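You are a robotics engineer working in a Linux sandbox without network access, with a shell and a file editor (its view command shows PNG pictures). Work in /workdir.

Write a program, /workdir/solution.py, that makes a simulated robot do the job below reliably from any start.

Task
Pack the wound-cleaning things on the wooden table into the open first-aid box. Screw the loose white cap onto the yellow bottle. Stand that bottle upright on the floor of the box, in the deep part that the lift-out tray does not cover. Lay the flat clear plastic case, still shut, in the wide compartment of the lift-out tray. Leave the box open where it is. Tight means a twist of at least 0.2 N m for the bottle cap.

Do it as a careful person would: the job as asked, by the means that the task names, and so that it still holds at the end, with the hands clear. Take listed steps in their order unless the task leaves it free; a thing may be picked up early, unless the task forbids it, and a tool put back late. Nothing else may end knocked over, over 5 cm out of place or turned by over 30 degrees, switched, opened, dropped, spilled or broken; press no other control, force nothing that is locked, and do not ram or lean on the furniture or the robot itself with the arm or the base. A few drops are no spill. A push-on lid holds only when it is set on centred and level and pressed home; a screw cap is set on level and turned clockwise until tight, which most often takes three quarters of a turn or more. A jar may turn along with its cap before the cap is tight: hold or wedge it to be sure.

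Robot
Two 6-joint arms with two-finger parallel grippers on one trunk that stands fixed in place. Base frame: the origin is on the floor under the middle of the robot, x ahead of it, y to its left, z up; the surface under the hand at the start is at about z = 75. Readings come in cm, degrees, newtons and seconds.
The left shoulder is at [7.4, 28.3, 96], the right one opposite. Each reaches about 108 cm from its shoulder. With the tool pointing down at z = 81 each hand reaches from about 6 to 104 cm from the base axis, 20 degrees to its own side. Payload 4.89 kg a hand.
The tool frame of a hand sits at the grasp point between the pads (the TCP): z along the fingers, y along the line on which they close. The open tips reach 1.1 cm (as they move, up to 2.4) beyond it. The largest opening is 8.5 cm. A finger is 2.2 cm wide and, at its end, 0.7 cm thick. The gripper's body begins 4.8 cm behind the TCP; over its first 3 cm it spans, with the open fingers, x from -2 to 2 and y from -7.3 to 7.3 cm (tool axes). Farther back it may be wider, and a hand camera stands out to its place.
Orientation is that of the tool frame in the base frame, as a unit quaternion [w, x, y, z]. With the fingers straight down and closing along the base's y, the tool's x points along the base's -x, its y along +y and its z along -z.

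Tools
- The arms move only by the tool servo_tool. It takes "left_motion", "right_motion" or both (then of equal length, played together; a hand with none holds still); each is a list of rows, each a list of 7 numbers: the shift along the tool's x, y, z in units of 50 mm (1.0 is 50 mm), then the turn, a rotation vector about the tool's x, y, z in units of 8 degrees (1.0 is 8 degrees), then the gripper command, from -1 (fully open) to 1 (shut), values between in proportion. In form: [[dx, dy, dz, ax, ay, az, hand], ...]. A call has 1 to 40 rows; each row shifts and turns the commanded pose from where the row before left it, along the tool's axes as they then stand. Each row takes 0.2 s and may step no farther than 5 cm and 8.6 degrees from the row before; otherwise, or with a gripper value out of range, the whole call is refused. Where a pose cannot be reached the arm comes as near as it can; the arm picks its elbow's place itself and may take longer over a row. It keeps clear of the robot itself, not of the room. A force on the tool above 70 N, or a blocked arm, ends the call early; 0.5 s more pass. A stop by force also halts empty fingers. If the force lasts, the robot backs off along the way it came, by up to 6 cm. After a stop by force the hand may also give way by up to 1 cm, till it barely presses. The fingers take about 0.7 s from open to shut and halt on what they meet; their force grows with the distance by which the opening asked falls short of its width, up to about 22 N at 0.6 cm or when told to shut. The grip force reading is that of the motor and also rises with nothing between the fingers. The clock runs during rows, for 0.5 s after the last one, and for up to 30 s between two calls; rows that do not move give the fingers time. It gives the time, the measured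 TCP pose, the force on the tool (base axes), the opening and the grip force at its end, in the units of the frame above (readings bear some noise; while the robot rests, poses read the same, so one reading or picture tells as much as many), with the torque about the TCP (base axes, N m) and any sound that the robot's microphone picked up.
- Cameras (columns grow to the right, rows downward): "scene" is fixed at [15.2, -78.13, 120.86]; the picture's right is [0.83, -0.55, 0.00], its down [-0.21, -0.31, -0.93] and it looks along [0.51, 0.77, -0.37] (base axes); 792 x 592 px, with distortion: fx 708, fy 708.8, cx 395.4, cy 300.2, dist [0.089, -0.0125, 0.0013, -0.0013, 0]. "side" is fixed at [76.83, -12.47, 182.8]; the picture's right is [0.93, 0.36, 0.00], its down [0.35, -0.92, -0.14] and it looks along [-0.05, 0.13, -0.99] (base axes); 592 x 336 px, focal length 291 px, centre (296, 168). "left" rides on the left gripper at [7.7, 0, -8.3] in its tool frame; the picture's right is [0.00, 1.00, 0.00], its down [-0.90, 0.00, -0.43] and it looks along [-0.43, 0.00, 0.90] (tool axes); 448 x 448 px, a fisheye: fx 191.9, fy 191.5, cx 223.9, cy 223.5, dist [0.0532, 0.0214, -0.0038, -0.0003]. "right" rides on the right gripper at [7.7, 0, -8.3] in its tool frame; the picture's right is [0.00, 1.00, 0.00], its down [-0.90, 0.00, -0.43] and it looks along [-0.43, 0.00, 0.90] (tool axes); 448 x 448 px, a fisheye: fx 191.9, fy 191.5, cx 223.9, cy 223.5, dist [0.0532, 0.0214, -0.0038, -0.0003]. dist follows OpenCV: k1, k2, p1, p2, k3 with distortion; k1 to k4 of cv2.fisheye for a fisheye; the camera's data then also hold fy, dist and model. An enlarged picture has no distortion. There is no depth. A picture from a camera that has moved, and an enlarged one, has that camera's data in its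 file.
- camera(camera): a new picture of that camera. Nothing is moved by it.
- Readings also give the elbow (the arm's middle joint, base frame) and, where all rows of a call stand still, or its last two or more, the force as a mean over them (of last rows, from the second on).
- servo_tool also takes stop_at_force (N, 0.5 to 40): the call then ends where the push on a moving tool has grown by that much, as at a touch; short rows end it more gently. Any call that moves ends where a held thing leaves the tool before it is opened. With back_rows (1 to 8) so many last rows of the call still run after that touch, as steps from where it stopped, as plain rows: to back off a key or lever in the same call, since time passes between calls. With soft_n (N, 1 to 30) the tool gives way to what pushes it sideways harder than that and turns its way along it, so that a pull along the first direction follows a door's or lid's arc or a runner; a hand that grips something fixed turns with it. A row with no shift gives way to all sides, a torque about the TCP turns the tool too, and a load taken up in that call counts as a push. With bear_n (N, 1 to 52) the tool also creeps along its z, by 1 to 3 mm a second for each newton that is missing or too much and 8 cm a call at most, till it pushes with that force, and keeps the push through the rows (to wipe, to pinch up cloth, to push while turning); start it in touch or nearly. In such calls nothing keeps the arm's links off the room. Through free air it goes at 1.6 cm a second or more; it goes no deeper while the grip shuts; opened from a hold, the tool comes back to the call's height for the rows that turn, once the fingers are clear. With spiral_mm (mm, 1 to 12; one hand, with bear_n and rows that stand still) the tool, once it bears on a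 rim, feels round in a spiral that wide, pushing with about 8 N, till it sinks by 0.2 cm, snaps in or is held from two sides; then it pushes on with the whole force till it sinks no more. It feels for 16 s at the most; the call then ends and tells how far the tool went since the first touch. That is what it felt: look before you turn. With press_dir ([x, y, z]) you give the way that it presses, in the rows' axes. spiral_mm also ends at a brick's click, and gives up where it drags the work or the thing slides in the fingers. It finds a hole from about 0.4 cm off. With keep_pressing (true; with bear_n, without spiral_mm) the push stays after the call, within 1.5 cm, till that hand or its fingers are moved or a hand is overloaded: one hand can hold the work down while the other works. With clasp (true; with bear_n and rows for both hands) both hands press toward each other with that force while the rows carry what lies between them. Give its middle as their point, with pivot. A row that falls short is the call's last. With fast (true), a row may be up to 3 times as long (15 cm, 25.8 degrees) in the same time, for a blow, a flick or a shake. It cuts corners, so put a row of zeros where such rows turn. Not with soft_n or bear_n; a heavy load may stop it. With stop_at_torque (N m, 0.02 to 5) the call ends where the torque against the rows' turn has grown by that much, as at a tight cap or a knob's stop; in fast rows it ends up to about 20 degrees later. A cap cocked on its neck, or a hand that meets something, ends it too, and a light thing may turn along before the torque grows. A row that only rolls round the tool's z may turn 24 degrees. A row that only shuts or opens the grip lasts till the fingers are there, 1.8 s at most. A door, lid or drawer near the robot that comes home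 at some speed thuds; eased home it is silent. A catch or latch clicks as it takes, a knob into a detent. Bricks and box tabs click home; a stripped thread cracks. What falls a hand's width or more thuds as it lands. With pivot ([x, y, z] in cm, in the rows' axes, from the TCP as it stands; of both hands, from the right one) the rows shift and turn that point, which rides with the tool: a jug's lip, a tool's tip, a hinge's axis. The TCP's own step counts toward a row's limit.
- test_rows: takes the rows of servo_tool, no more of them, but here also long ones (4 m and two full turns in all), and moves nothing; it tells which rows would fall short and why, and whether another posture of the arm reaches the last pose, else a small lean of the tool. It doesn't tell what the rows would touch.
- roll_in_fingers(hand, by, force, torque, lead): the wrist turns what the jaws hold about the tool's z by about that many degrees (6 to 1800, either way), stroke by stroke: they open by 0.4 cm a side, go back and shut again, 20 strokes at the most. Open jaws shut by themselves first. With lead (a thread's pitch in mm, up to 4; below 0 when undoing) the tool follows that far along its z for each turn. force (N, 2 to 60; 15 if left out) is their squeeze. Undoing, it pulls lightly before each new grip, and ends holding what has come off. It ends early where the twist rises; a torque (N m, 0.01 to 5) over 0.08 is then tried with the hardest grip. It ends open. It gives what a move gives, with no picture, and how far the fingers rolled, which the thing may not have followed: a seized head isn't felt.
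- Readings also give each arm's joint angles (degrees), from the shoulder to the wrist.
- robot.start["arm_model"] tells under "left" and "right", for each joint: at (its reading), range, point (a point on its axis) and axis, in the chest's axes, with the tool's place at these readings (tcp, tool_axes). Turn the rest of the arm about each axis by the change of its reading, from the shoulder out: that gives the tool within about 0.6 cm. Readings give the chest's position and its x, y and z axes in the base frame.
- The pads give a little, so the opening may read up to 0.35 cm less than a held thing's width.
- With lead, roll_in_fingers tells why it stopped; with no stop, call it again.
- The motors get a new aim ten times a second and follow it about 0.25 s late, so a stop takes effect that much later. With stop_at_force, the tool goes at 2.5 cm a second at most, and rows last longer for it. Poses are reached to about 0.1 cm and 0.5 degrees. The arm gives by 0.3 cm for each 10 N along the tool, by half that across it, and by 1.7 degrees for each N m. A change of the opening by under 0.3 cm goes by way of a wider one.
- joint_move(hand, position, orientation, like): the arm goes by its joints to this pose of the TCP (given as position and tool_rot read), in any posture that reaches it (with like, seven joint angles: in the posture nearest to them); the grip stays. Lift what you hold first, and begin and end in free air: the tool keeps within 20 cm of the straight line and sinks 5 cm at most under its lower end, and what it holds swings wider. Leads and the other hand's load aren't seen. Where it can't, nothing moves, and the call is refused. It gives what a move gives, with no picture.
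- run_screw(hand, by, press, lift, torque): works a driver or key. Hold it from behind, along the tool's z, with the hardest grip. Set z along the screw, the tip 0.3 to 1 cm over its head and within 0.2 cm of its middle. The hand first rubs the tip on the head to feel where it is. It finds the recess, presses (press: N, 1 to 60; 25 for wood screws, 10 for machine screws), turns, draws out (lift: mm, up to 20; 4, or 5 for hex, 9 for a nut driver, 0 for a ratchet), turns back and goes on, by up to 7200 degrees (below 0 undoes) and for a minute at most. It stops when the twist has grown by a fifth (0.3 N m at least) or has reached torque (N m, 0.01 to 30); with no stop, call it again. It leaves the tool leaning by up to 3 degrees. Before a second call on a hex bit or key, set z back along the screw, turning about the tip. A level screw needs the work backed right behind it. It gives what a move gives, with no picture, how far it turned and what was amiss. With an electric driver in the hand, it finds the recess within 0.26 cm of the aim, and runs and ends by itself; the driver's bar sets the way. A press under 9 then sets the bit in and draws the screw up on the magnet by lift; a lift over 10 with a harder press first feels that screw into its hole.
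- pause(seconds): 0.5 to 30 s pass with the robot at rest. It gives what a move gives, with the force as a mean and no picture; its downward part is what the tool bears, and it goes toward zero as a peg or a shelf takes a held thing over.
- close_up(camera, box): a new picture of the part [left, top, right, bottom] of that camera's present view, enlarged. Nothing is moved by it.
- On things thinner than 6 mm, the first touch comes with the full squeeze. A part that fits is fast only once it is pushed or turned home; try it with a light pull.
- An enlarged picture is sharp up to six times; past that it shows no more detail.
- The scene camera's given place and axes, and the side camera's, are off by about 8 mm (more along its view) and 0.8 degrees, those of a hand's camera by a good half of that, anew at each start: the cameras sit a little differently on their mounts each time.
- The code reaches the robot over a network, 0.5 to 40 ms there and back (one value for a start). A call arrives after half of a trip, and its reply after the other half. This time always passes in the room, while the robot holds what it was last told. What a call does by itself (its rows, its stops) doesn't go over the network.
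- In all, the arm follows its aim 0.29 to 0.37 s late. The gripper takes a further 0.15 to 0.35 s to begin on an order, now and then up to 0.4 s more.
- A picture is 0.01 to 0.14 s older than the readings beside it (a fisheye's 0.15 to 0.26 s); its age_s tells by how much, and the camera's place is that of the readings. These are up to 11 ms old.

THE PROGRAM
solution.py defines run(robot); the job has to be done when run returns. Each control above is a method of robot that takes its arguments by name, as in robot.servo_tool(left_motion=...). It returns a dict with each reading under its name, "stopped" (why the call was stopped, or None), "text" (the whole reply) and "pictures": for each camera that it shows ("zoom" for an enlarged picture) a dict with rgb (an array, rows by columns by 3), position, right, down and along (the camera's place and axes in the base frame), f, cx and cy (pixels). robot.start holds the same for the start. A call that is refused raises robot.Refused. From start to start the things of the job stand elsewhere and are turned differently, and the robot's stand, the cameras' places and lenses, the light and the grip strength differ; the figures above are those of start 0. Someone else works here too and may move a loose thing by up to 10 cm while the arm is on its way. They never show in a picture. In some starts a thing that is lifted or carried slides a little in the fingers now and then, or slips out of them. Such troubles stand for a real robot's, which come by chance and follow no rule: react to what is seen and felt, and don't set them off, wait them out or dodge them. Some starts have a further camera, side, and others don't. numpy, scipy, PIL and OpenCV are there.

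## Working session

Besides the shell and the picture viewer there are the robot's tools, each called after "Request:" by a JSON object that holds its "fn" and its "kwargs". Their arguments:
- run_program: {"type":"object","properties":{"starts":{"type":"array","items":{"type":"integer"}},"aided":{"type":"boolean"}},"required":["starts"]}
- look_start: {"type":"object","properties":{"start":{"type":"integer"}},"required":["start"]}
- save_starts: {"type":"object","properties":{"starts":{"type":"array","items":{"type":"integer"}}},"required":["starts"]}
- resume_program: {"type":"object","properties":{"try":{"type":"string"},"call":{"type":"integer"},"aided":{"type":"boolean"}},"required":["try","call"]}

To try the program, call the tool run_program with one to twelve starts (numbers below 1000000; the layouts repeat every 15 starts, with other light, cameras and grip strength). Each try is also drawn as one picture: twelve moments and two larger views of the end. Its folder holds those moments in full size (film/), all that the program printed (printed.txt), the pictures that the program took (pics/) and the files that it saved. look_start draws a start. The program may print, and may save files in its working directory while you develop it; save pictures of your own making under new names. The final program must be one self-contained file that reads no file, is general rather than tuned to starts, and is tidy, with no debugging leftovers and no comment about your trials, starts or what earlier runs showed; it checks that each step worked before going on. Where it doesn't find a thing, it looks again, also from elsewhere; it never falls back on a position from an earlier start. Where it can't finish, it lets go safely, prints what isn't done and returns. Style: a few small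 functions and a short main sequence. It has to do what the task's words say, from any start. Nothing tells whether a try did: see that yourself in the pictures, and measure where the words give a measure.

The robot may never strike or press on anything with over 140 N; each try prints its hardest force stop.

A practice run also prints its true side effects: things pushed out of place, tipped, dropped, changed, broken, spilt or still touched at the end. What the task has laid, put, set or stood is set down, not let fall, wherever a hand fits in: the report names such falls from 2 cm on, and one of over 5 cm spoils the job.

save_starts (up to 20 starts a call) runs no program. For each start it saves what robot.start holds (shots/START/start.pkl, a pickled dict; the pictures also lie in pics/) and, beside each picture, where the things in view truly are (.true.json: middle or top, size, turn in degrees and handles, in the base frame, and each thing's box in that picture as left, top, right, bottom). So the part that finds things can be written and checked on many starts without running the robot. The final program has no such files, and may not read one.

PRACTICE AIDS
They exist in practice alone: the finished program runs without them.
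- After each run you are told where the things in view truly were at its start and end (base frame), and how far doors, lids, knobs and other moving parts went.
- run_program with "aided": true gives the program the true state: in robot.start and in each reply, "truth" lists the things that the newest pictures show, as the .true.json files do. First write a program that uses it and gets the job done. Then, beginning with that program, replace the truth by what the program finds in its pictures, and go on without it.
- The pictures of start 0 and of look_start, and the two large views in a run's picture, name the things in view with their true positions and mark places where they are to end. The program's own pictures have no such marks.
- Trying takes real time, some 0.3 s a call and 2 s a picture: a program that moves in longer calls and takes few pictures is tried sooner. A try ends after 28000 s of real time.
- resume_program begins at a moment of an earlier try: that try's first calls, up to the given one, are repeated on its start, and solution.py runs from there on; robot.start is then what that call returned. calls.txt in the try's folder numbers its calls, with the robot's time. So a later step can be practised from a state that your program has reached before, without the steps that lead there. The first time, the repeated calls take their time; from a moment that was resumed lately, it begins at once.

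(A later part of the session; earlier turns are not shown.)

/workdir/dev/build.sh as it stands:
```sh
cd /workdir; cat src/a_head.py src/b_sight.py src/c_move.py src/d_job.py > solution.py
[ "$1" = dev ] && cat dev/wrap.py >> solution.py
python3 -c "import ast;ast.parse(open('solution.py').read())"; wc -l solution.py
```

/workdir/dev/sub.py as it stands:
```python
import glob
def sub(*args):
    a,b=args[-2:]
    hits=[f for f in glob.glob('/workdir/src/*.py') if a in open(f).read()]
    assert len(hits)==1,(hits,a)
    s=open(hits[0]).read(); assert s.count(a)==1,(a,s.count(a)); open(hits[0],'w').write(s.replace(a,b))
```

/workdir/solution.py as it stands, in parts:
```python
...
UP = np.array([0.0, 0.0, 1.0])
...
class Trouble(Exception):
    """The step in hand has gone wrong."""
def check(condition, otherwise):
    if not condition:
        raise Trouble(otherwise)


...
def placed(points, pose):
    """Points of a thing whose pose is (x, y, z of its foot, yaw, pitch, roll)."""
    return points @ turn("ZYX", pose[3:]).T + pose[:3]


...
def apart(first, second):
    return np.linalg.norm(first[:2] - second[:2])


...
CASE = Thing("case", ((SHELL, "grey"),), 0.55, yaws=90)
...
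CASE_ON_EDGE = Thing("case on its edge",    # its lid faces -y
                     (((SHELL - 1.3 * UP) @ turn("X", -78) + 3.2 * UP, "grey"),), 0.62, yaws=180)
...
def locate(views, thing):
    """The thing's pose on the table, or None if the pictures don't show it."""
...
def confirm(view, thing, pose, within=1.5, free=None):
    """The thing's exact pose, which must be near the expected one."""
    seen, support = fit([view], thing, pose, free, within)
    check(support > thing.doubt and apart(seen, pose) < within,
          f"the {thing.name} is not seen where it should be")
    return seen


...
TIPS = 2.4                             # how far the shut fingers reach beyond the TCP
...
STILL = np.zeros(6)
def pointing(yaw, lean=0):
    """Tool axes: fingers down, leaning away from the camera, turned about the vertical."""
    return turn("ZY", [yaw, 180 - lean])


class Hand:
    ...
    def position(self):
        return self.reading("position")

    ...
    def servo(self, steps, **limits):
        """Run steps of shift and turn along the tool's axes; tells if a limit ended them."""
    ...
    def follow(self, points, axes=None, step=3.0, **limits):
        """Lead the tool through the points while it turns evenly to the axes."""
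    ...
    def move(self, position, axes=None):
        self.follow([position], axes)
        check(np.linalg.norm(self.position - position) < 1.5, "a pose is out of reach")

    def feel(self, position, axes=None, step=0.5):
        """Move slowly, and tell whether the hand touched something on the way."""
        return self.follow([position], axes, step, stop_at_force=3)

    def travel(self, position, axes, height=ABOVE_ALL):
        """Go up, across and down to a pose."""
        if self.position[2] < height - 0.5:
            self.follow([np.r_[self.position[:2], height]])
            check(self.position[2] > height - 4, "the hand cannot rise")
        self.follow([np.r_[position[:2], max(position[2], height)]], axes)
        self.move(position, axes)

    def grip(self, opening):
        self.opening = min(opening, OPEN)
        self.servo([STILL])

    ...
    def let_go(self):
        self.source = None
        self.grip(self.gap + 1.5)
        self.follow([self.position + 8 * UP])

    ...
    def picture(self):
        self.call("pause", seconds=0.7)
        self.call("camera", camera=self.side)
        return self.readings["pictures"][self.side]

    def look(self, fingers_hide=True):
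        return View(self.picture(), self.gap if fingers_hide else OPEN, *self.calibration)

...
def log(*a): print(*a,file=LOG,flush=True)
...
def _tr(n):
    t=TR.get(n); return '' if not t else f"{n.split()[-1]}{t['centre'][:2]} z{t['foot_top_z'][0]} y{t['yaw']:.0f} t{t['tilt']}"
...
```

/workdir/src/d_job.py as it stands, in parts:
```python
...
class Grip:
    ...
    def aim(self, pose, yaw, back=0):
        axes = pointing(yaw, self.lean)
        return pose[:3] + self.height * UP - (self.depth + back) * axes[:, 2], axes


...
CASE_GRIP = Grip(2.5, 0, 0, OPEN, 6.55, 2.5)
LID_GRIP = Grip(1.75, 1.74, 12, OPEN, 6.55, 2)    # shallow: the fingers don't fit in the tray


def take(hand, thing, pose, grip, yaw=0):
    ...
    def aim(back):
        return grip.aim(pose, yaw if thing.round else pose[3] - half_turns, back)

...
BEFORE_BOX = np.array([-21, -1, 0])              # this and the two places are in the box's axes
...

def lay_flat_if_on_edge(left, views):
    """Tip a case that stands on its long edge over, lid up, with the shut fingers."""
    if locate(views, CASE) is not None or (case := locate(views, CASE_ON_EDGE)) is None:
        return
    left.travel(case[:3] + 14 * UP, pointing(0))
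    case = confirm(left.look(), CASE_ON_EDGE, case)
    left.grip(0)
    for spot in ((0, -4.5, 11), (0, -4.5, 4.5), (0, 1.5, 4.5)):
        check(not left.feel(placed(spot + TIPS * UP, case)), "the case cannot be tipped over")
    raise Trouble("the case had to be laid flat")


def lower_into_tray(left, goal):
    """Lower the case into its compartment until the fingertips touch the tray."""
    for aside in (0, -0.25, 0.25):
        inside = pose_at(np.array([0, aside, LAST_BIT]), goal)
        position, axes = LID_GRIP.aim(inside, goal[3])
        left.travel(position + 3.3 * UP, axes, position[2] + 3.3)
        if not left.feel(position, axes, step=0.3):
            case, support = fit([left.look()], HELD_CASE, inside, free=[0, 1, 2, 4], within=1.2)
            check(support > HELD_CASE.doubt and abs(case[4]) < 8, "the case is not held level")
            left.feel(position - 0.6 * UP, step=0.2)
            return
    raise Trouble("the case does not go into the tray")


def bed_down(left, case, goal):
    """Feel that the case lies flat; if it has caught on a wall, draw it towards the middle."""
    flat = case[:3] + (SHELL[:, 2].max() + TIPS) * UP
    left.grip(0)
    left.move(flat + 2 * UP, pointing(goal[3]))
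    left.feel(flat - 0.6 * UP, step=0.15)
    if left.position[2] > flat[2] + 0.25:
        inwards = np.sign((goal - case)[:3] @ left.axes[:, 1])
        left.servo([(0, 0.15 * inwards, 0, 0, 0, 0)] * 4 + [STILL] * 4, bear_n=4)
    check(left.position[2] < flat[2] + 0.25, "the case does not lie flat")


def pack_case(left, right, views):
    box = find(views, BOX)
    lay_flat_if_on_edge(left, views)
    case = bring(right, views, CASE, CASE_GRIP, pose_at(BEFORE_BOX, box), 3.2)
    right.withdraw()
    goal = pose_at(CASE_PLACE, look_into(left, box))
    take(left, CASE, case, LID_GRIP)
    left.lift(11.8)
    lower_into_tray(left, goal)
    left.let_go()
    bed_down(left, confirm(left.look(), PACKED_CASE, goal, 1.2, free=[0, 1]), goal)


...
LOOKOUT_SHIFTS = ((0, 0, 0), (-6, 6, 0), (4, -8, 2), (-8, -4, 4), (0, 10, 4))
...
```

```bash
cd /workdir; for d in runs/030*; do echo == $d; sed -n '/case in the hand/,/BEDDED/p' $d/log.txt | sed "s/bottle\[.*case\[/case[/; s/ T \[[^]]*\]//; s/{'stop_at_force': 3}//; s/(left hand).*the to[a-z ]*//; s/ j6 [-0-9]*//" | cut -c1-150 | grep -v 'n1 \[\|n5 \['; done
```

```text
== runs/030_start65
   FIT#18 case in the hand x1 [90.58 21.47 82.2  -0.37  0.55  0.  ] sup 0.76 d0.44 case[90.2, 21.3] z82.3 y-1 t3
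 145.1 l n6 [89.81 21.2  86.67] yaw-0 gap6.6 F [0.2 0.4 1.2]  stopped in row 5 [90.3, 21.3] z82.0 y-1 t3
 146.3 l n3 [89.79 21.2  86.98] yaw-0 gap6.6 F [ 0.2 -0.8 -0.6]   case[90.3, 21.3] z82.3 y-1 t3
 148.5 l n8 [89.82 20.37 86.98] yaw-0 gap6.6 F [0.4 0.3 0.4]   case[90.3, 20.5] z82.3 y-1 t3
   FIT#19 case in the tray x1 [90.38 20.59 81.75 -0.37  0.    0.  ] sup 0.75 d0.66 case[90.2, 20.4] z81.7 y1 t7
BED [90.38 20.59 81.75 -0.37  0.    0.  ] [90.21 21.23 81.75 -0.37  0.    0.  ] case[90.2, 20.4] z81.7 y1 t7
 159.6 l n19 [90.53 20.62 87.46] yaw-0 gap0.02 F [0.2 0.1 0.6]  stopped in row 13 [90.3, 20.5] z81.7 y1 t7
 161.9 l n8 [90.61 21.27 87.06] yaw-0 gap0.02 F [-0.6  1.4  4.8] {'bear_n': 4}  case[90.3, 20.7] z81.7 y0 t0
TROUBLE the case does not lie flat
BEDDED case[90.3, 21.4] z81.7 y0 t0
== runs/030_start68
   FIT#18 case in the hand x1 [90.66 21.   83.04 -1.88 -2.44  0.  ] sup 0.71 d0.47 case[90.3, 21.1] z83.3 y178 t0
 144.2 l n3 [89.9  21.19 86.88] yaw-2 gap6.62 F [0.5 1.  0.2]   case[90.3, 21.1] z83.4 y178 t0
 146.4 l n8 [89.88 20.44 86.97] yaw-2 gap6.62 F [ 0.5  0.5 -0.7]   case[90.3, 20.3] z83.5 y178 t0
   FIT#19 case in the tray x1 [90.44 20.22 81.75 -1.88  0.    0.  ] sup 0.80 d1.02 case[90.4, 20.3] z81.7 y179 t0
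BED [90.44 20.22 81.75 -1.88  0.    0.  ] [90.25 21.23 81.75 -1.88  0.    0.  ] case[90.4, 20.3] z81.7 y179 t0
 158.5 l n21 [90.34 20.28 87.07] yaw-2 gap0.0 F [-0.9 -0.1  0.5]  stopped in row 15 [90.4, 20.3] z81.7 y179 t0
 160.8 l n8 [90.4  20.87 87.05] yaw-2 gap0.0 F [-0.7  0.3  3. ] {'bear_n': 4}  case[90.5, 20.9] z81.7 y179 t0
TROUBLE the case does not lie flat
BEDDED case[90.5, 21.5] z81.7 y179 t0
== runs/030_start74
   FIT#43 case in the hand x1 [96.09 16.47 83.42 -1.7  -1.12  0.  ] sup 0.81 d0.79 case[95.7, 16.4] z83.8 y-1 t0
 310.4 l n6 [94.97 16.26 86.57] yaw-2 gap6.6 F [-0.5  0.9  0.5]  stopped in row 5 [95.6, 16.4] z83.2 y-1 t0
 311.7 l n3 [94.97 16.27 86.84] yaw-2 gap6.6 F [ 0.   0.2 -1.2]   case[95.6, 16.4] z83.5 y-1 t0
 314.1 l n9 [94.97 15.37 86.81] yaw-2 gap6.6 F [-0.7 -0.8 -0.9]   case[95.6, 15.5] z83.5 y-1 t0
   FIT#44 case in the tray x1 [95.75 15.24 81.75 -1.7   0.    0.  ] sup 0.81 d1.11 case[95.6, 15.2] z81.7 y0 t0
BED [95.75 15.24 81.75 -1.7   0.    0.  ] [95.32 16.27 81.75 -1.7   0.    0.  ] case[95.6, 15.2] z81.7 y0 t0
TROUBLE a pose is out of reach
BEDDED case[95.6, 15.2] z81.7 y0 t0
== runs/030_start76
   FIT#31 case in the hand x1 [90.84 21.45 83.06  0.64 -4.09  0.  ] sup 0.87 d0.70 case[90.4, 21.3] z82.9 y1 t3
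 237.1 l n3 [89.83 21.26 86.9 ] yaw1 gap6.61 F [0.2 0.2 0.2]   case[90.3, 21.4] z83.0 y1 t3
 239.3 l n8 [89.94 20.34 86.94] yaw1 gap6.61 F [-0.2  0.7 -0.3]   case[90.4, 20.5] z83.0 y1 t3
   FIT#32 case in the tray x1 [90.19 19.91 81.75  0.64  0.    0.  ] sup 0.82 d1.38 case[90.1, 19.8] z81.7 y0 t0
TROUBLE the case in the tray is not seen where it should be
 247.6 l n17 [ 51.95  42.09 103.67] yaw0 gap8.15 F [-0.6  0.6  0.2]  
 248.9 l n3 [ 52.06  42.03 104.06] yaw0 gap8.15 F [ 0.  -0.4  0.1]  
 254.8 l n19 [68.13 -3.68 96.61] yaw-70 gap8.54 F [ 0.3  0.  -0.1]  
 259.1 l n12 [72.22  2.08 96.33] yaw-0 gap8.54 F [ 0.1  0.3 -0.5]  
 263.5 l n13 [68.08  7.72 96.52] yaw70 gap8.54 F [-0.2  0.6  0.9]  
 268.0 l n13 [67.59  1.97 94.94] yaw0 gap8.54 F [-0.2 -0.6  0. ]  
 271.9 l n10 [ 76.05   1.94 100.77] yaw-0 gap8.54 F [0.3 0.6 0. ]  
 277.4 l n18 [ 51.96  42.04 103.8 ] yaw-0 gap8.54 F [0.5 0.4 0.3]  
 280.7 r n13 [ 69.08 -35.89  96.43] yaw-70 gap8.54 F [-0.3  0.6  0.2]  
 285.0 r n12 [ 73.16 -29.89  96.5 ] yaw-0 gap8.54 F [-0.5 -0.7  0.6]  
 289.5 r n13 [ 69.08 -24.34  96.49] yaw70 gap8.54 F [-0.7  0.3  0.4]  
 293.9 r n13 [ 68.52 -29.95  94.88] yaw0 gap8.54 F [-0.1 -0.4  0.5]  
 297.8 r n10 [ 77.08 -30.12 100.78] yaw-0 gap8.54 F [ 0.4 -1.4  0.4]  
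 301.9 r n11 [ 54.91 -40.08 103.83] yaw-0 gap8.54 F [ 0.4 -1.1  0.1]  
   FIT#42 box x10 [90.42 13.73 75.    0.94  0.    0.  ] sup 0.66 d0.24 box[90.7, 13.9] z75.0 y-89 t0
   FIT#42 box x10 [ 91.65 -49.95  75.    -0.43   0.     0.  ] sup 0.30 d2.70 box[90.7, 13.9] z75.0 y-89 t0
TROUBLE the case is not found
 316.0 l n17 [56.19  0.05 98.54] yaw-70 gap8.54 F [0.6 0.  0.5]  
 320.2 l n12 [60.12  6.06 98.51] yaw-0 gap8.54 F [-0.5 -0.1  0. ]  
 324.7 l n13 [56.06 11.8  98.5 ] yaw70 gap8.54 F [-0.2 -0.1 -0.5]  
 329.2 l n13 [55.64  6.05 96.78] yaw-0 gap8.54 F [-0.4 -0.1  1.1]  
 333.0 l n10 [ 63.99   5.84 102.91] yaw0 gap8.54 F [0.3 0.6 0.7]  
 337.9 l n15 [ 51.91  42.22 103.87] yaw0 gap8.54 F [0.1 0.4 0.3]  
 341.3 r n13 [ 57.19 -31.57  98.6 ] yaw-70 gap8.54 F [-0.1 -0.4 -1.1]  
 345.6 r n12 [ 61.14 -26.1   98.51] yaw-0 gap8.54 F [0.5 0.3 0.9]  
 350.1 r n13 [ 57.08 -20.19  98.51] yaw70 gap8.54 F [-0.4  0.9  0.2]  
 354.6 r n13 [ 56.66 -26.05  96.8 ] yaw0 gap8.54 F [ 0.2 -0.2  0.1]  
 358.4 r n10 [ 65.03 -26.03 102.84] yaw-0 gap8.54 F [-0.2 -0.5 -0.2]  
 361.9 r n8 [ 55.02 -39.97 103.98] yaw-0 gap8.54 F [ 0.4  0.2 -0.2]  
   FIT#52 box x10 [90.39 13.7  75.    1.26  0.    0.  ] sup 0.67 d1.13 box[90.7, 13.9] z75.0 y-89 t0
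   FIT#52 box x10 [ 91.7  -35.49  75.    -0.76   0.     0.  ] sup 0.18 d2.58 box[90.7, 13.9] z75.0 y-89 t0
TROUBLE the case is not found
 376.8 l n13 [64.07 13.94 98.51] yaw-70 gap8.54 F [-0.1  0.3  0.5]  
 381.2 l n13 [68.07 20.08 98.38] yaw-0 gap8.54 F [ 0.6 -0.6 -0.7]  
 385.7 l n13 [64.12 25.71 98.56] yaw70 gap8.54 F [0.6 0.8 0.7]  
 390.2 l n13 [63.57 20.06 96.83] yaw0 gap8.54 F [-0.8  0.7 -0.3]  
 394.0 l n10 [ 72.01  19.94 102.74] yaw-0 gap8.54 F [ 0.1  0.6 -0.3]  
 398.3 l n12 [ 51.92  42.   104.12] yaw-0 gap8.54 F [ 0.1  0.5 -0.2]  
 401.7 r n13 [ 65.03 -17.8   98.54] yaw-70 gap8.54 F [ 0.4 -0.4  0.4]  
 406.0 r n12 [ 69.06 -11.9   98.39] yaw0 gap8.54 F [-0.3 -0.4 -0.1]  
 410.3 r n12 [65.1  -6.21 98.49] yaw70 gap8.54 F [ 0.  -0.4 -1. ]  
 414.8 r n13 [ 64.58 -12.05  96.78] yaw0 gap8.54 F [-1.2 -0.1 -0.8]  
 418.6 r n10 [ 73.17 -11.84 102.91] yaw-0 gap8.54 F [ 0.7  0.3 -0.1]  
 423.3 r n14 [ 55.   -40.34 103.7 ] yaw0 gap8.54 F [-0.8 -0.5  0.1]  
   FIT#62 box x10 [90.4  14.08 75.    1.16  0.    0.  ] sup 0.51 d0.43 box[90.7, 13.9] z75.0 y-89 t0
   FIT#62 box x10 [ 98.35 -18.25  75.    27.85   0.     0.  ] sup 0.16 d3.36 box[90.7, 13.9] z75.0 y-89 t0
   FIT#62 box x10 [ 91.69 -50.14  75.     0.03   0.     0.  ] sup 0.47 d2.90 box[90.7, 13.9] z75.0 y-89 t0
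   FIT#62 case on its edge x10 [  54.87  -61.09   75.   -180.95    0.      0.  ] sup 0.69 d3.09 case[90.1, 19.8] z81.7 y0 t0
 439.5 l n37 [ 54.47 -30.29  94.72] yaw-0 gap8.54 F [-3.4 19.4  0.1]  
 440.4 l n13 [ 54.79 -30.97  95.52] yaw-1 gap8.5 F [ -5.5  32.1 -16.1]  
TROUBLE a pose is out of reach
 446.4 l n27 [ 50.87  40.88 108.84] yaw0 gap8.5 F [ 0.4 -0.6  0.7]  
 448.0 l n4 [ 51.99  42.02 103.95] yaw0 gap8.5 F [-1.   0.1  0.1]  
 452.7 l n16 [64.15  4.11 94.41] yaw-70 gap8.5 F [0.1 0.  0.3]  
 457.0 l n12 [68.29 10.13 94.5 ] yaw-0 gap8.5 F [-0.6 -0.3  0.2]  
 461.4 l n13 [64.11 15.68 94.44] yaw70 gap8.5 F [ 0.5  0.1 -0.2]  
 465.9 l n13 [63.48 10.06 92.83] yaw0 gap8.5 F [ 0.4  0.  -0.7]  
 469.8 l n10 [72.06  9.92 98.8 ] yaw0 gap8.5 F [-0.2  0.1 -0.7]  
 474.6 l n15 [ 52.08  41.9  103.98] yaw-0 gap8.5 F [-0.8 -0.2 -0.2]  
 478.1 r n13 [ 65.15 -27.74  94.66] yaw-70 gap8.5 F [-0.2  0.3 -0.5]  
 482.3 r n12 [ 69.18 -21.94  94.44] yaw-0 gap8.5 F [ 0.3 -0.3 -0.7]  
 486.8 r n13 [ 65.03 -16.25  94.5 ] yaw70 gap8.5 F [-0.6 -0.1  0.6]  
 491.3 r n13 [ 64.56 -21.91  92.85] yaw-0 gap8.5 F [-0.2 -0.4  0.1]  
 495.1 r n10 [ 73.03 -22.08  98.82] yaw-0 gap8.5 F [-0.1  0.  -0.2]  
 499.2 r n11 [ 55.07 -40.01 104.05] yaw0 gap8.5 F [-0.6 -0.6 -0.8]  
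   FIT#72 box x10 [90.44 13.67 75.    1.35  0.    0.  ] sup 0.62 d0.80 box[90.7, 13.9] z75.0 y-89 t0
TROUBLE the case is not found
 514.4 l n14 [58.07 10.4  94.48] yaw-70 gap8.5 F [ 0.6 -1.3 -0.7]  
 518.7 l n12 [62.18 16.09 94.49] yaw-0 gap8.5 F [-0.3  0.9  0.5]  
 523.2 l n13 [58.13 21.76 94.48] yaw70 gap8.5 F [-0.5  0.5 -0.5]  
 527.6 l n13 [57.47 15.92 92.77] yaw-0 gap8.5 F [-0.4 -0.7 -0.7]  
 531.5 l n10 [66.04 15.93 98.88] yaw-0 gap8.5 F [-0.6 -0.1 -0.9]  
 536.0 l n13 [ 52.01  42.02 104.04] yaw0 gap8.5 F [0.6 0.8 0.6]  
 539.4 r n13 [ 58.98 -21.74  94.38] yaw-70 gap8.5 F [-0.2 -0.7  0. ]  
 543.9 r n13 [ 63.15 -16.02  94.61] yaw-0 gap8.5 F [ 0.1 -0.3  0.2]  
 548.4 r n13 [ 59.24 -10.26  94.52] yaw70 gap8.5 F [-0.1 -0.6  0.3]  
 552.8 r n13 [ 58.51 -16.02  92.79] yaw0 gap8.5 F [-0.4  0.7 -0.2]  
 556.7 r n10 [ 67.06 -16.02  98.79] yaw0 gap8.5 F [ 0.3 -0.2 -0.1]  
 561.0 r n12 [ 54.89 -39.85 103.92] yaw-0 gap8.5 F [ 0.1 -0.7 -0.1]  
   FIT#82 box x10 [90.42 13.69 75.    1.42  0.    0.  ] sup 0.59 d0.33 box[90.7, 13.9] z75.0 y-89 t0
   FIT#82 box x10 [90.41 14.17 75.    1.32  0.    0.  ] sup 0.59 d5.36 box[90.7, 13.9] z75.0 y-89 t0
TROUBLE the case is not found
 578.2 l n19 [68.03 -3.64 96.36] yaw-70 gap8.5 F [0.2 0.3 0.6]  
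 582.7 l n13 [72.09  1.87 96.65] yaw-0 gap8.5 F [-0.8 -0.2 -0.1]  
 587.2 l n13 [68.07  7.81 96.53] yaw70 gap8.5 F [-0.3 -0.4  0.3]  
 591.6 l n13 [67.59  1.99 94.76] yaw0 gap8.5 F [-0.7  0.3 -0.4]  
 595.5 l n10 [ 76.09   2.06 100.88] yaw-0 gap8.5 F [ 0.7 -0.6  0. ]  
 601.0 l n18 [ 52.03  41.91 103.83] yaw-0 gap8.5 F [ 0.4  0.3 -0.2]  
 604.5 r n13 [ 69.15 -35.73  96.54] yaw-70 gap8.5 F [ 0.6 -0.7 -0.1]  
 609.0 r n13 [ 73.18 -30.12  96.5 ] yaw0 gap8.5 F [ 0.1  0.4 -0.2]  
 613.2 r n12 [ 68.98 -24.15  96.41] yaw70 gap8.5 F [-0.1 -0.4  0.3]  
 617.7 r n13 [ 68.66 -29.99  94.88] yaw-0 gap8.5 F [-0.3 -0.1  0.1]  
 621.6 r n10 [ 77.04 -29.93 100.81] yaw-0 gap8.5 F [0.4 0.9 0.2]  
 625.6 r n11 [ 54.99 -40.19 103.92] yaw0 gap8.5 F [ 0.6 -0.2 -0.5]  
   FIT#92 box x10 [90.42 13.71 75.    0.94  0.    0.  ] sup 0.66 d0.23 box[90.7, 13.9] z75.0 y-89 t0
   FIT#92 box x10 [ 91.7  -49.96  75.    -0.22   0.     0.  ] sup 0.31 d2.74 box[90.7, 13.9] z75.0 y-89 t0
TROUBLE the case is not found
 641.6 l n17 [56.09  0.31 98.34] yaw-70 gap8.5 F [-0.5  0.   0.3]  
 645.9 l n12 [60.13  5.91 98.49] yaw-0 gap8.5 F [-0.4 -0.7 -0.1]  
 650.4 l n13 [56.13 11.87 98.54] yaw70 gap8.5 F [-0.3 -0.1 -0.6]  
 654.8 l n13 [55.58  5.91 96.87] yaw0 gap8.5 F [-1.   1.1 -0.6]  
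 658.7 l n10 [ 63.96   6.01 102.84] yaw0 gap8.5 F [ 0.3  0.7 -0.1]  
 663.6 l n15 [ 52.24  42.07 104.2 ] yaw-0 gap8.5 F [0.4 0.9 0.2]  
 667.0 r n13 [ 57.12 -31.74  98.53] yaw-70 gap8.5 F [ 0.5 -0.3  0. ]  
 671.3 r n12 [ 61.15 -25.97  98.51] yaw-0 gap8.5 F [-0.4 -0.1 -0.5]  
 675.8 r n13 [ 57.08 -20.09  98.6 ] yaw70 gap8.5 F [-0.5 -0.4  0.1]  
 680.3 r n13 [ 56.58 -26.11  96.64] yaw-0 gap8.5 F [-0.4  0.1  0.2]  
 684.1 r n10 [ 64.96 -26.03 102.92] yaw-0 gap8.5 F [ 0.1  0.2 -0.5]  
 687.6 r n8 [ 55.01 -40.12 104.22] yaw0 gap8.5 F [-0.6  0.3  0.6]  
   FIT#102 box x10 [90.4  13.67 75.    1.32  0.    0.  ] sup 0.66 d1.12 box[90.7, 13.9] z75.0 y-89 t0
   FIT#102 box x10 [ 91.76 -35.39  75.    -1.02   0.     0.  ] sup 0.18 d2.51 box[90.7, 13.9] z75.0 y-89 t0
TROUBLE the case is not found
 704.1 l n13 [64.05 14.39 98.37] yaw-70 gap8.5 F [-0.3 -0.2 -1. ]  
 708.6 l n13 [68.   19.86 98.53] yaw-0 gap8.5 F [-0.2  0.1  0.9]  
 713.1 l n13 [64.21 25.71 98.55] yaw70 gap8.5 F [ 0.1 -0.5 -0.1]  
 717.6 l n13 [63.55 20.07 96.79] yaw0 gap8.5 F [-0.2 -0.5  0.5]  
 721.4 l n10 [ 72.02  20.06 102.72] yaw-0 gap8.5 F [0.5 0.5 0.6]  
 725.7 l n12 [ 51.94  41.92 103.83] yaw-0 gap8.5 F [-0.5  0.2 -0.2]  
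 729.2 r n13 [ 65.16 -17.62  97.93] yaw-70 gap8.5 F [-0.7  0.4 -0.3]  
 733.6 r n13 [ 69.19 -12.06  98.72] yaw0 gap8.5 F [-0.2 -0.2  0.1]  
 737.9 r n12 [65.06 -6.31 98.42] yaw70 gap8.5 F [ 0.4 -0.2  0.4]  
 742.4 r n13 [ 64.52 -12.01  96.83] yaw0 gap8.5 F [ 0.4 -0.5  0.4]  
 746.3 r n10 [ 73.03 -11.92 102.84] yaw0 gap8.5 F [-0.4  0.5  0.8]  
 750.9 r n14 [ 55.23 -40.02 103.92] yaw-0 gap8.5 F [-0.7 -1.1  0.1]  
   FIT#112 box x10 [90.38 14.11 75.    1.38  0.    0.  ] sup 0.56 d0.40 box[90.7, 13.9] z75.0 y-89 t0
   FIT#112 box x10 [ 91.65 -50.17  75.    -0.05   0.     0.  ] sup 0.49 d3.14 box[90.7, 13.9] z75.0 y-89 t0
TROUBLE the case is not found
 767.0 l n16 [64.28  4.26 94.53] yaw-70 gap8.5 F [-0.8  0.3  0.3]  
 771.3 l n12 [68.33 10.07 94.43] yaw0 gap8.5 F [ 0.1 -0.3 -0.2]  
 775.6 l n12 [63.96 15.72 94.44] yaw70 gap8.5 F [ 0.2 -0.1 -0.3]  
 780.0 l n13 [63.74 10.04 92.81] yaw0 gap8.5 F [-0.1  0.5  0.4]  
 783.9 l n10 [72.11  9.98 98.8 ] yaw0 gap8.5 F [0.6 0.  0. ]  
 788.8 l n15 [ 51.98  41.94 103.93] yaw-0 gap8.5 F [ 0.2 -0.3  0.1]  
 792.2 r n13 [ 64.83 -27.82  94.46] yaw-70 gap8.5 F [ 0.1  0.4 -0.1]  
 796.5 r n12 [ 69.13 -21.99  94.51] yaw-0 gap8.5 F [-0.1  0.5  1. ]  
 800.9 r n13 [ 65.14 -16.3   94.53] yaw70 gap8.5 F [-0.4  0.3  0.4]  
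 805.4 r n13 [ 64.6  -21.94  92.75] yaw1 gap8.5 F [-0.6 -0.1 -1.3]  
 809.2 r n10 [ 73.02 -22.04  98.87] yaw0 gap8.5 F [ 1.  -0.4 -0.1]  
 813.3 r n11 [ 55.01 -39.95 103.99] yaw0 gap8.5 F [-0.9 -0.2  0.4]  
   FIT#122 box x10 [90.41 13.68 75.    1.31  0.    0.  ] sup 0.63 d0.44 box[90.7, 13.9] z75.0 y-89 t0
TROUBLE the case is not found
 828.0 l n14 [57.93 10.18 94.23] yaw-70 gap8.5 F [-0.4  0.4 -0.2]  
 832.5 l n13 [62.24 16.17 94.65] yaw-0 gap8.5 F [ 0.2 -0.7 -0.7]  
 837.0 l n13 [57.99 21.71 94.53] yaw70 gap8.5 F [-0.4  0.  -0.4]  
 841.4 l n13 [57.75 15.98 92.77] yaw0 gap8.5 F [1.  0.2 0.2]  
 845.3 l n10 [65.96 16.09 98.9 ] yaw0 gap8.5 F [ 0.3  0.3 -0.1]  
 849.6 l n12 [ 51.99  41.76 104.03] yaw-0 gap8.5 F [ 0.  -0.5 -0.3]  
 853.0 r n13 [ 59.06 -21.79  94.41] yaw-70 gap8.5 F [-0.3 -0.4 -0.4]  
 857.5 r n13 [ 63.11 -16.01  94.62] yaw0 gap8.5 F [ 0.8 -0.4 -0.3]  
 861.7 r n12 [ 59.07 -10.2   94.38] yaw70 gap8.5 F [-0.8 -0.2  0.4]  
 866.2 r n13 [ 58.59 -16.04  92.85] yaw0 gap8.5 F [0.  0.  0.5]  
 870.1 r n10 [ 67.07 -15.99  98.93] yaw0 gap8.5 F [-0.3 -0.6  0.5]  
 874.3 r n12 [ 55.02 -39.87 103.8 ] yaw-0 gap8.5 F [0.5 0.1 0.3]  
   FIT#132 box x10 [90.38 14.05 75.    1.05  0.    0.  ] sup 0.57 d0.13 box[90.7, 13.9] z75.0 y-89 t0
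   FIT#132 box x10 [90.27 21.7  75.    0.78  0.    0.  ] sup 0.31 d1.72 box[90.7, 13.9] z75.0 y-89 t0
TROUBLE the case is not found
 890.1 l n19 [68.19 -3.43 96.44] yaw-70 gap8.5 F [-1.   0.4  0.4]  
 894.4 l n12 [72.09  1.86 96.54] yaw-0 gap8.5 F [-0.4 -0.3 -0.3]  
 898.9 l n13 [68.2   7.71 96.44] yaw70 gap8.5 F [ 1.  -0.4  0. ]  
 903.3 l n13 [67.46  1.97 94.73] yaw-0 gap8.5 F [0.  1.  0.2]  
 907.2 l n10 [ 76.16   2.01 100.91] yaw-0 gap8.5 F [ 0.   0.  -0.4]  
 912.7 l n18 [ 51.64  41.95 103.86] yaw0 gap8.5 F [-0.1  0.2  1.1]  
 916.1 r n13 [ 69.01 -35.9   96.44] yaw-70 gap8.5 F [ 0.2 -0.3 -0.2]  
 920.4 r n12 [ 73.17 -29.95  96.72] yaw-0 gap8.5 F [-1.1 -0.2  0.1]  
 924.9 r n13 [ 69.06 -24.31  96.49] yaw70 gap8.5 F [-0.4 -0.1 -0.7]  
 929.3 r n13 [ 68.51 -29.96  94.79] yaw0 gap8.5 F [-0.3  0.7 -0.9]  
 933.2 r n10 [ 76.96 -29.92 100.77] yaw0 gap8.5 F [-0.1  0.2 -0.3]  
 937.3 r n11 [ 55.15 -40.02 104.29] yaw-0 gap8.5 F [-0.4  0.8  0.5]  
   FIT#142 box x10 [90.42 13.73 75.    1.    0.    0.  ] sup 0.65 d0.24 box[90.7, 13.9] z75.0 y-89 t0
   FIT#142 box x10 [ 91.68 -50.    75.    -0.24   0.     0.  ] sup 0.30 d2.59 box[90.7, 13.9] z75.0 y-89 t0
TROUBLE the case is not found
 951.5 l n17 [56.34  0.3  98.71] yaw-70 gap8.5 F [1.  0.3 0.4]  
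 955.8 l n12 [60.07  5.99 98.34] yaw-0 gap8.5 F [ 0.9  0.6 -0.2]  
 960.3 l n13 [56.11 11.76 98.52] yaw70 gap8.5 F [-0.6 -0.5 -1.3]  
 964.7 l n13 [55.51  6.03 96.7 ] yaw0 gap8.5 F [-0.3 -0.3 -0.5]  
 968.6 l n10 [ 64.05   5.97 102.95] yaw-0 gap8.5 F [ 0.1  0.9 -0.4]  
 973.5 l n15 [ 51.96  41.95 103.85] yaw-0 gap8.5 F [-0.4 -0.3 -0.4]  
 976.9 r n13 [ 56.95 -31.76  98.4 ] yaw-70 gap8.5 F [ 0.1 -0.3 -0.5]  
 981.2 r n12 [ 61.19 -26.04  98.41] yaw-0 gap8.5 F [-0.3 -1.2  0.2]  
 985.6 r n13 [ 57.14 -20.24  98.46] yaw70 gap8.5 F [0.4 0.8 0.1]  
 990.1 r n13 [ 56.55 -25.94  96.77] yaw0 gap8.5 F [ 0.1 -0.9 -0.4]  
 994.0 r n10 [ 65.1  -25.97 102.91] yaw0 gap8.5 F [-0.1  1.   0. ]  
 997.5 r n8 [ 54.9  -40.01 104.1 ] yaw0 gap8.5 F [ 0.   0.2 -0.6]  
   FIT#152 box x10 [90.41 13.67 75.    1.21  0.    0.  ] sup 0.66 d1.48 box[90.7, 13.9] z75.0 y-89 t0
   FIT#152 box x10 [ 91.83 -35.43  75.    -1.94   0.     0.  ] sup 0.19 d2.57 box[90.7, 13.9] z75.0 y-89 t0
TROUBLE the case is not found
1011.5 l n13 [64.31 14.3  98.63] yaw-70 gap8.5 F [-0.5  0.  -0.9]  
1015.8 l n12 [68.14 19.93 98.57] yaw-0 gap8.5 F [ 0.1 -0.1 -0.2]  
1020.2 l n13 [63.93 25.81 98.56] yaw70 gap8.5 F [0.4 0.4 0.4]  
1024.7 l n13 [63.66 19.88 96.8 ] yaw0 gap8.5 F [ 0.2 -0.2  0.3]  
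1028.6 l n10 [ 71.93  20.12 102.81] yaw-0 gap8.5 F [ 0.5  0.6 -0.1]  
1032.8 l n12 [ 52.11  41.99 103.85] yaw-0 gap8.5 F [ 0.4 -1.   0. ]  
1036.2 r n13 [ 65.06 -17.81  98.61] yaw-70 gap8.5 F [ 0.1  0.5 -0.6]  
1040.7 r n13 [ 69.23 -12.02  98.44] yaw0 gap8.5 F [-0.1 -0.3  0.7]  
1045.0 r n12 [65.08 -6.21 98.47] yaw70 gap8.5 F [-0.7  0.6 -0.4]  
1049.5 r n13 [ 64.56 -11.96  96.72] yaw0 gap8.5 F [0.6 0.4 0. ]  
1053.3 r n10 [ 73.07 -11.94 102.82] yaw-0 gap8.5 F [0.6 0.4 0.4]  
1058.0 r n14 [ 54.88 -40.13 103.99] yaw0 gap8.5 F [ 0.7 -0.3  0.3]  
   FIT#162 box x10 [90.39 14.09 75.    1.23  0.    0.  ] sup 0.54 d0.42 box[90.7, 13.9] z75.0 y-89 t0
TROUBLE the case is not found
TROUBLE too many tries
```

```bash
cd /workdir; cat > /tmp/e.py <<'EOF'
exec(open('/workdir/dev/sub.py').read())
s=open('/workdir/src/d_job.py').read()
a=s.index('def lay_flat_if_on_edge'); b=s.index('def lower_into_tray')
s=s[:a]+'''def lay_flat_if_on_edge(left, views, box):
    """Tip over, lid up, a case that has fallen onto its long edge in front of the box."""
    case = locate(views, CASE_ON_EDGE) if locate(views, CASE) is None else None
    if case is None or apart(case, placed(BEFORE_BOX, box)) > 20:
        return
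    left.travel(case[:3] + 14 * UP, pointing(0))
    case = confirm(left.look(), CASE_ON_EDGE, case)
    left.grip(0)
    for spot in ((0, -4.5, 11), (0, -4.5, 4.5), (0, 1.5, 4.5)):
        check(not left.feel(placed(spot + TIPS * UP, case)), "the case cannot be tipped over")
    raise Trouble("the case had to be laid flat")


'''+s[b:]
a=s.index('def bed_down'); b=s.index('def pack_case')
s=s[:a]+'''def bed_down(left, case, goal):
    """Feel that the case lies flat; if it has caught on a wall, draw it towards the middle."""
    flat, axes = LID_TOUCH.aim(case, goal[3])
    left.grip(0)
    left.move(flat + 2 * UP, axes)
    left.feel(flat - 0.6 * UP, step=0.15)
    if left.position[2] > flat[2] + 0.2:
        inwards = np.sign((goal - case)[:3] @ axes[:, 1])
        left.servo([(0, 0.15 * inwards, 0, 0, 0, 0)] * 4 + [STILL] * 4, bear_n=4)
    raised = left.position[2] - flat[2]
    left.follow([flat + 4 * UP])
    check(raised < 0.3, "the case does not lie flat")


'''+s[b:]
s=s.replace("lay_flat_if_on_edge(left, views)\n","lay_flat_if_on_edge(left, views, box)\n")
open('/workdir/src/d_job.py','w').write(s)
sub('''don't fit in the tray
''','''don't fit in the tray
LID_TOUCH = Grip(3.1, TIPS, 12, 0, 0, 0)
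''')
EOF
python3 /tmp/e.py
cat > dev/catch.py <<'EOF'

# ======== dev only: release the case hard by the divider
_lit=lower_into_tray
def lower_into_tray(left,goal):
    _lit(left,goal)
    left.move(left.position+0.3*UP); left.feel(left.position+(0,-0.75,0),step=0.15)
_bd=bed_down
def bed_down(left,case,goal):
    log('BED',LID_TOUCH.aim(case,0)[0],_tr('clear plastic case')); 
    try: _bd(left,case,goal)
    finally: left.let_go(); left.picture(); log('BEDDED',_tr('clear plastic case'))
STEPS=STEPS[2:]; LOOKOUT_SHIFTS=LOOKOUT_SHIFTS[:1]
EOF
sh dev/build.sh dev; cat dev/catch.py >> solution.py
cat > dev/bed.sh <<'EOF'
for d in /workdir/runs/$1*; do echo == $(basename $d); sed -n '/^BED /,/BEDDED/p' $d/log.txt | head -12 | sed "s/bottle\[.*case\[/case[/; s/ T \[[^]]*\]//; s/{'stop_at_force': 3}//; s/(left hand).*the to[a-z ]*//; s/ j6 [-0-9]*//" | cut -c1-130 | grep -E 'BED|stop|bear|TROUBLE'; done
EOF
```

```text
823 solution.py
```

Request:
{"fn": "run_program", "kwargs": {"starts": [65,89,67,75], "aided": true}}

```text
start 65: the program ran to its end; ended at 256 s after 141 calls; force stops 0; side effects: none; picture: runs/031_start65/film.png
truly, at the start (base frame, cm): antiseptic bottle middle [68.5, 5.4, 79.7], turned -172.0 degrees; first-aid box well top [90.6, 8.3, 75.3], turned -89.0 degrees; clear plastic case middle [81.5, -28.3, 76.1], turned 29.0 degrees; wide tray well top [90.3, 21.4, 81.8], turned -89.0 degrees; bottle cap middle [62.0, 22.9, 75.9], turned -90.0 degrees; long wrapped bandage middle [61.6, -1.6, 76.2]; paper scrap middle [67.8, -13.3, 75.4]; iodine swab sachet middle [67.0, -23.1, 75.8]; alcohol swab sachet middle [67.5, -22.5, 75.2]; torn foil wrapper middle [71.2, -6.9, 75.3]; alcohol swab sachet middle [64.6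, -27.3, 75.2]; short wrapped bandage middle [77.1, -15.5, 76.3]; torn paper sleeve middle [74.1, -3.6, 75.4]; long gauze roll middle [76.9, 34.0, 76.3]; short gauze roll middle [80.2, 29.2, 76.4]; bottle cap middle [90.4, -12.9, 85.7], turned -140.0 degrees
truly, at the end (base frame, cm): antiseptic bottle middle [68.5, 5.4, 79.7], turned -172.0 degrees; first-aid box well top [90.5, 8.3, 75.3], turned -89.0 degrees; clear plastic case middle [90.1, 20.6, 82.9], turned 3.0 degrees; wide tray well top [90.3, 20.5, 81.7], turned -89.0 degrees; alcohol swab sachet middle [64.6, -27.3, 75.2]; iodine swab sachet middle [67.0, -23.1, 75.8]; bottle cap middle [62.0, 22.9, 75.9], turned -90.0 degrees; alcohol swab sachet middle [67.5, -22.5, 75.2]; long gauze roll middle [76.9, 34.0, 76.3]; paper scrap middle [67.8, -13.3, 75.4]; short gauze roll middle [80.2, 29.2, 76.4]; short wrapped bandage middle [77.1, -15.5, 76.3]; plaster tape roll middle [84.7, 35.0, 76.2], turned 132.0 degrees; plaster tape roll middle [85.4, 30.8, 76.2], turned 132.0 degrees
truly, parts that move: clear case lid turns from 0 (shut) to 95 (open) degrees: -0 at the start, -0 to -0 on the way, -0 at the end; red latch turns from 0 (shut) to 70 (open) degrees: 70.1 at the start, 70.1 to 70.1 on the way, 70.1 at the end; first-aid box lid turns from 0 (shut) to 90 (open) degrees: 96.8 at the start, 96.8 to 97.3 on the way, 97.3 at the end; carton flap turns from 0 (shut) to 88 (open) degrees: -0 at the start, -0 to -0 on the way, -0 at the end; red carry handle turns from 0 (shut) to 90 (open) degrees: 0.4 at the start, 0.4 to 0.5 on the way, 0.5 at the end
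Beginning the step again: the case is not seen where it should be.
The job is done.

start 89: the program ran to its end; ended at 175 s after 97 calls; force stops 0; side effects: none; picture: runs/031_start89/film.png
truly, at the start (base frame, cm): antiseptic bottle middle [60.0, 28.7, 79.7], turned -178.0 degrees; first-aid box well top [95.6, 3.3, 75.3], turned -89.0 degrees; clear plastic case middle [79.5, -46.1, 76.1], turned 76.0 degrees; wide tray well top [95.3, 16.4, 81.8], turned -89.0 degrees; long wrapped bandage middle [66.6, -6.6, 76.2]; paper scrap middle [72.8, -18.3, 75.4]; torn foil wrapper middle [76.2, -11.9, 75.3]; iodine swab sachet middle [72.0, -28.1, 75.8]; torn paper sleeve middle [79.1, -8.6, 75.4]; alcohol swab sachet middle [72.5, -27.5, 75.2]; alcohol swab sachet middle [69.6, -32.3, 75.2]; short wrapped bandage middle [82.1, -20.5, 76.3]; bottle cap middle [67.0, 17.9, 75.9], turned -90.0 degrees; long gauze roll middle [81.9, 29.0, 76.3]
truly, at the end (base frame, cm): antiseptic bottle middle [60.0, 28.7, 79.7], turned -178.0 degrees; first-aid box well top [95.5, 3.3, 75.3], turned -89.0 degrees; clear plastic case middle [95.0, 15.7, 82.9], turned 1.0 degrees; wide tray well top [95.2, 15.9, 81.7], turned -90.0 degrees; alcohol swab sachet middle [69.6, -32.3, 75.2]; iodine swab sachet middle [72.0, -28.1, 75.8]; alcohol swab sachet middle [72.5, -27.5, 75.2]; bottle cap middle [67.0, 17.9, 75.9], turned -90.0 degrees; paper scrap middle [72.8, -18.3, 75.4]; long gauze roll middle [81.9, 29.0, 76.3]; short wrapped bandage middle [82.1, -20.5, 76.3]
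truly, parts that move: clear case lid turns from 0 (shut) to 95 (open) degrees: -0 at the start, -0 to -0 on the way, -0 at the end; carton flap turns from 0 (shut) to 88 (open) degrees: -0 at the start, -0 to -0 on the way, -0 at the end; first-aid box lid turns from 0 (shut) to 90 (open) degrees: 96.8 at the start, 96.8 to 97.4 on the way, 97.4 at the end; red latch turns from 0 (shut) to 70 (open) degrees: 70.1 at the start, 70.1 to 70.1 on the way, 70.1 at the end; red carry handle turns from 0 (shut) to 90 (open) degrees: 0.4 at the start, 0.4 to 0.5 on the way, 0.5 at the end
The job is done.

start 67: the program ran to its end; ended at 102 s after 54 calls; force stops 0; side effects: none; picture: runs/031_start67/film.png
truly, at the start (base frame, cm): antiseptic bottle middle [52.8, 11.5, 79.7], turned -113.0 degrees; first-aid box well top [85.6, 8.3, 75.3], turned -89.0 degrees; clear plastic case middle [57.6, -41.6, 76.1], turned 57.0 degrees; wide tray well top [85.3, 21.4, 81.8], turned -89.0 degrees; iodine swab sachet middle [62.0, -23.1, 75.8]; alcohol swab sachet middle [62.5, -22.5, 75.2]; alcohol swab sachet middle [59.6, -27.3, 75.2]; paper scrap middle [62.8, -13.3, 75.4]; short wrapped bandage middle [72.1, -15.5, 76.3]; bottle cap middle [85.4, -12.9, 85.7], turned -140.0 degrees; torn foil wrapper middle [66.2, -6.9, 75.3]; long gauze roll middle [71.9, 34.0, 76.3]; clear case lid middle [57.5, -41.5, 77.8], turned to -0.0 degrees (shut 0.0, open 95.0); long wrapped bandage middle [56.6, -1.6, 76.2]; short gauze roll middle [75.2, 29.2, 76.4]; torn paper sleeve middle [69.1, -3.6, 75.4]
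truly, at the end (base frame, cm): antiseptic bottle middle [52.8, 11.5, 79.7], turned -113.0 degrees; first-aid box well top [85.6, 8.3, 75.3], turned -89.0 degrees; clear plastic case middle [50.9, 30.6, 76.1], turned 17.0 degrees; wide tray well top [85.3, 21.4, 81.8], turned -89.0 degrees; clear case lid middle [50.9, 30.6, 77.8], turned to -0.0 degrees (shut 0.0, open 95.0); bottle cap middle [57.0, 22.9, 75.9], turned -90.0 degrees; long gauze roll middle [71.9, 34.0, 76.3]; short gauze roll middle [75.2, 29.2, 76.4]; plaster tape roll middle [79.7, 35.0, 76.2], turned 132.0 degrees; plaster tape roll middle [80.4, 30.8, 76.2], turned 132.0 degrees; long wrapped bandage middle [56.6, -1.6, 76.2]; lift-out tray middle [85.4, 19.4, 83.1], turned -89.0 degrees; first-aid box middle [85.7, 13.9, 80.2], turned -89.0 degrees; torn paper sleeve middle [69.1, -3.6, 75.4]; torn foil wrapper middle [66.2, -6.9, 75.3]; paper scrap middle [78.7, 0.4, 75.3]
truly, parts that move: clear case lid turns from 0 (shut) to 95 (open) degrees: -0 at the start, -0 to -0 on the way, -0 at the end; red latch turns from 0 (shut) to 70 (open) degrees: 70.1 at the start, 70.1 to 70.1 on the way, 70.1 at the end; first-aid box lid turns from 0 (shut) to 90 (open) degrees: 96.8 at the start, 96.8 to 96.8 on the way, 96.8 at the end; red carry handle turns from 0 (shut) to 90 (open) degrees: 0.4 at the start, 0.4 to 0.4 on the way, 0.4 at the end
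Beginning the step again: the case was set down on the way.
Stopped (the hand cannot rise). Not done: laying the case in the tray.

start 75: the program ran to its end; ended at 177 s after 98 calls; force stops 0; side effects: none; picture: runs/031_start75/film.png
truly, at the start (base frame, cm): antiseptic bottle middle [54.8, 4.3, 79.7], turned -70.0 degrees; first-aid box well top [90.6, 8.3, 75.3], turned -89.0 degrees; clear plastic case middle [64.7, -42.4, 76.1], turned -71.0 degrees; wide tray well top [90.3, 21.4, 81.8], turned -89.0 degrees; bottle cap middle [62.0, 22.9, 75.9], turned -90.0 degrees; long wrapped bandage middle [61.6, -1.6, 76.2]; paper scrap middle [67.8, -13.3, 75.4]; iodine swab sachet middle [67.0, -23.1, 75.8]; alcohol swab sachet middle [67.5, -22.5, 75.2]; long gauze roll middle [76.9, 34.0, 76.3]; alcohol swab sachet middle [64.6, -27.3, 75.2]; torn foil wrapper middle [71.2, -6.9, 75.3]; short gauze roll middle [80.2, 29.2, 76.4]; short wrapped bandage middle [77.1, -15.5, 76.3]; torn paper sleeve middle [74.1, -3.6, 75.4]; plaster tape roll middle [84.7, 35.0, 76.2], turned 132.0 degrees
truly, at the end (base frame, cm): antiseptic bottle middle [54.8, 4.3, 79.7], turned -70.0 degrees; first-aid box well top [90.6, 8.3, 75.3], turned -89.0 degrees; clear plastic case middle [90.5, 20.9, 82.9], turned 1.0 degrees; wide tray well top [90.4, 21.2, 81.7], turned -89.0 degrees; alcohol swab sachet middle [64.6, -27.3, 75.2]; iodine swab sachet middle [67.0, -23.1, 75.8]; bottle cap middle [62.0, 22.9, 75.9], turned -90.0 degrees; alcohol swab sachet middle [67.5, -22.5, 75.2]; long gauze roll middle [76.9, 34.0, 76.3]; paper scrap middle [67.8, -13.3, 75.4]; short gauze roll middle [80.2, 29.2, 76.4]; short wrapped bandage middle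 [77.1, -15.5, 76.3]; plaster tape roll middle [84.7, 35.0, 76.2], turned 132.0 degrees; plaster tape roll middle [85.4, 30.8, 76.2], turned 132.0 degrees
truly, parts that move: clear case lid turns from 0 (shut) to 95 (open) degrees: -0 at the start, -0 to -0 on the way, -0 at the end; red latch turns from 0 (shut) to 70 (open) degrees: 70.1 at the start, 70 to 70.1 on the way, 70 at the end; first-aid box lid turns from 0 (shut) to 90 (open) degrees: 96.8 at the start, 96.8 to 96.9 on the way, 96.9 at the end; red carry handle turns from 0 (shut) to 90 (open) degrees: 0.4 at the start, 0.4 to 0.5 on the way, 0.5 at the end
The job is done.
```

```bash
cd /workdir; sh dev/bed.sh 031
```

```text
== 031_start65
BED [89.65 20.91 87.2 ] case[90.1, 20.6] z81.7 y3 t0
 243.4 l n20 [89.7  20.87 87.23] yaw0 gap0.03 F [0.2 1.2 0.6]  stopped in row 17 [90.1, 20.6] z81.7 y3 t0
BEDDED case[90.1, 20.6] z81.7 y3 t0
== 031_start67
== 031_start75
BED [90.06 20.82 87.2 ] case[90.4, 20.6] z81.7 y1 t7
 161.7 l n19 [90.2  20.83 87.62] yaw1 gap0.0 F [-0.5  1.   1.1]  stopped in row 14 [90.5, 20.6] z81.7 y1 t7
 163.9 l n8 [90.3  21.39 87.23] yaw1 gap0.0 F [-1.4  0.6  4.1] {'bear_n': 4}  case[90.5, 20.9] z81.7 y1 t0
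BEDDED case[90.5, 20.9] z81.7 y1 t0
== 031_start89
BED [94.69 15.78 87.2 ] case[95.0, 15.7] z81.7 y1 t0
 161.4 l n20 [94.77 15.54 87.23] yaw1 gap0.02 F [-0.2  0.1  0.9]  stopped in row 18 [95.0, 15.7] z81.7 y1 t0
BEDDED case[95.0, 15.7] z81.7 y1 t0
```

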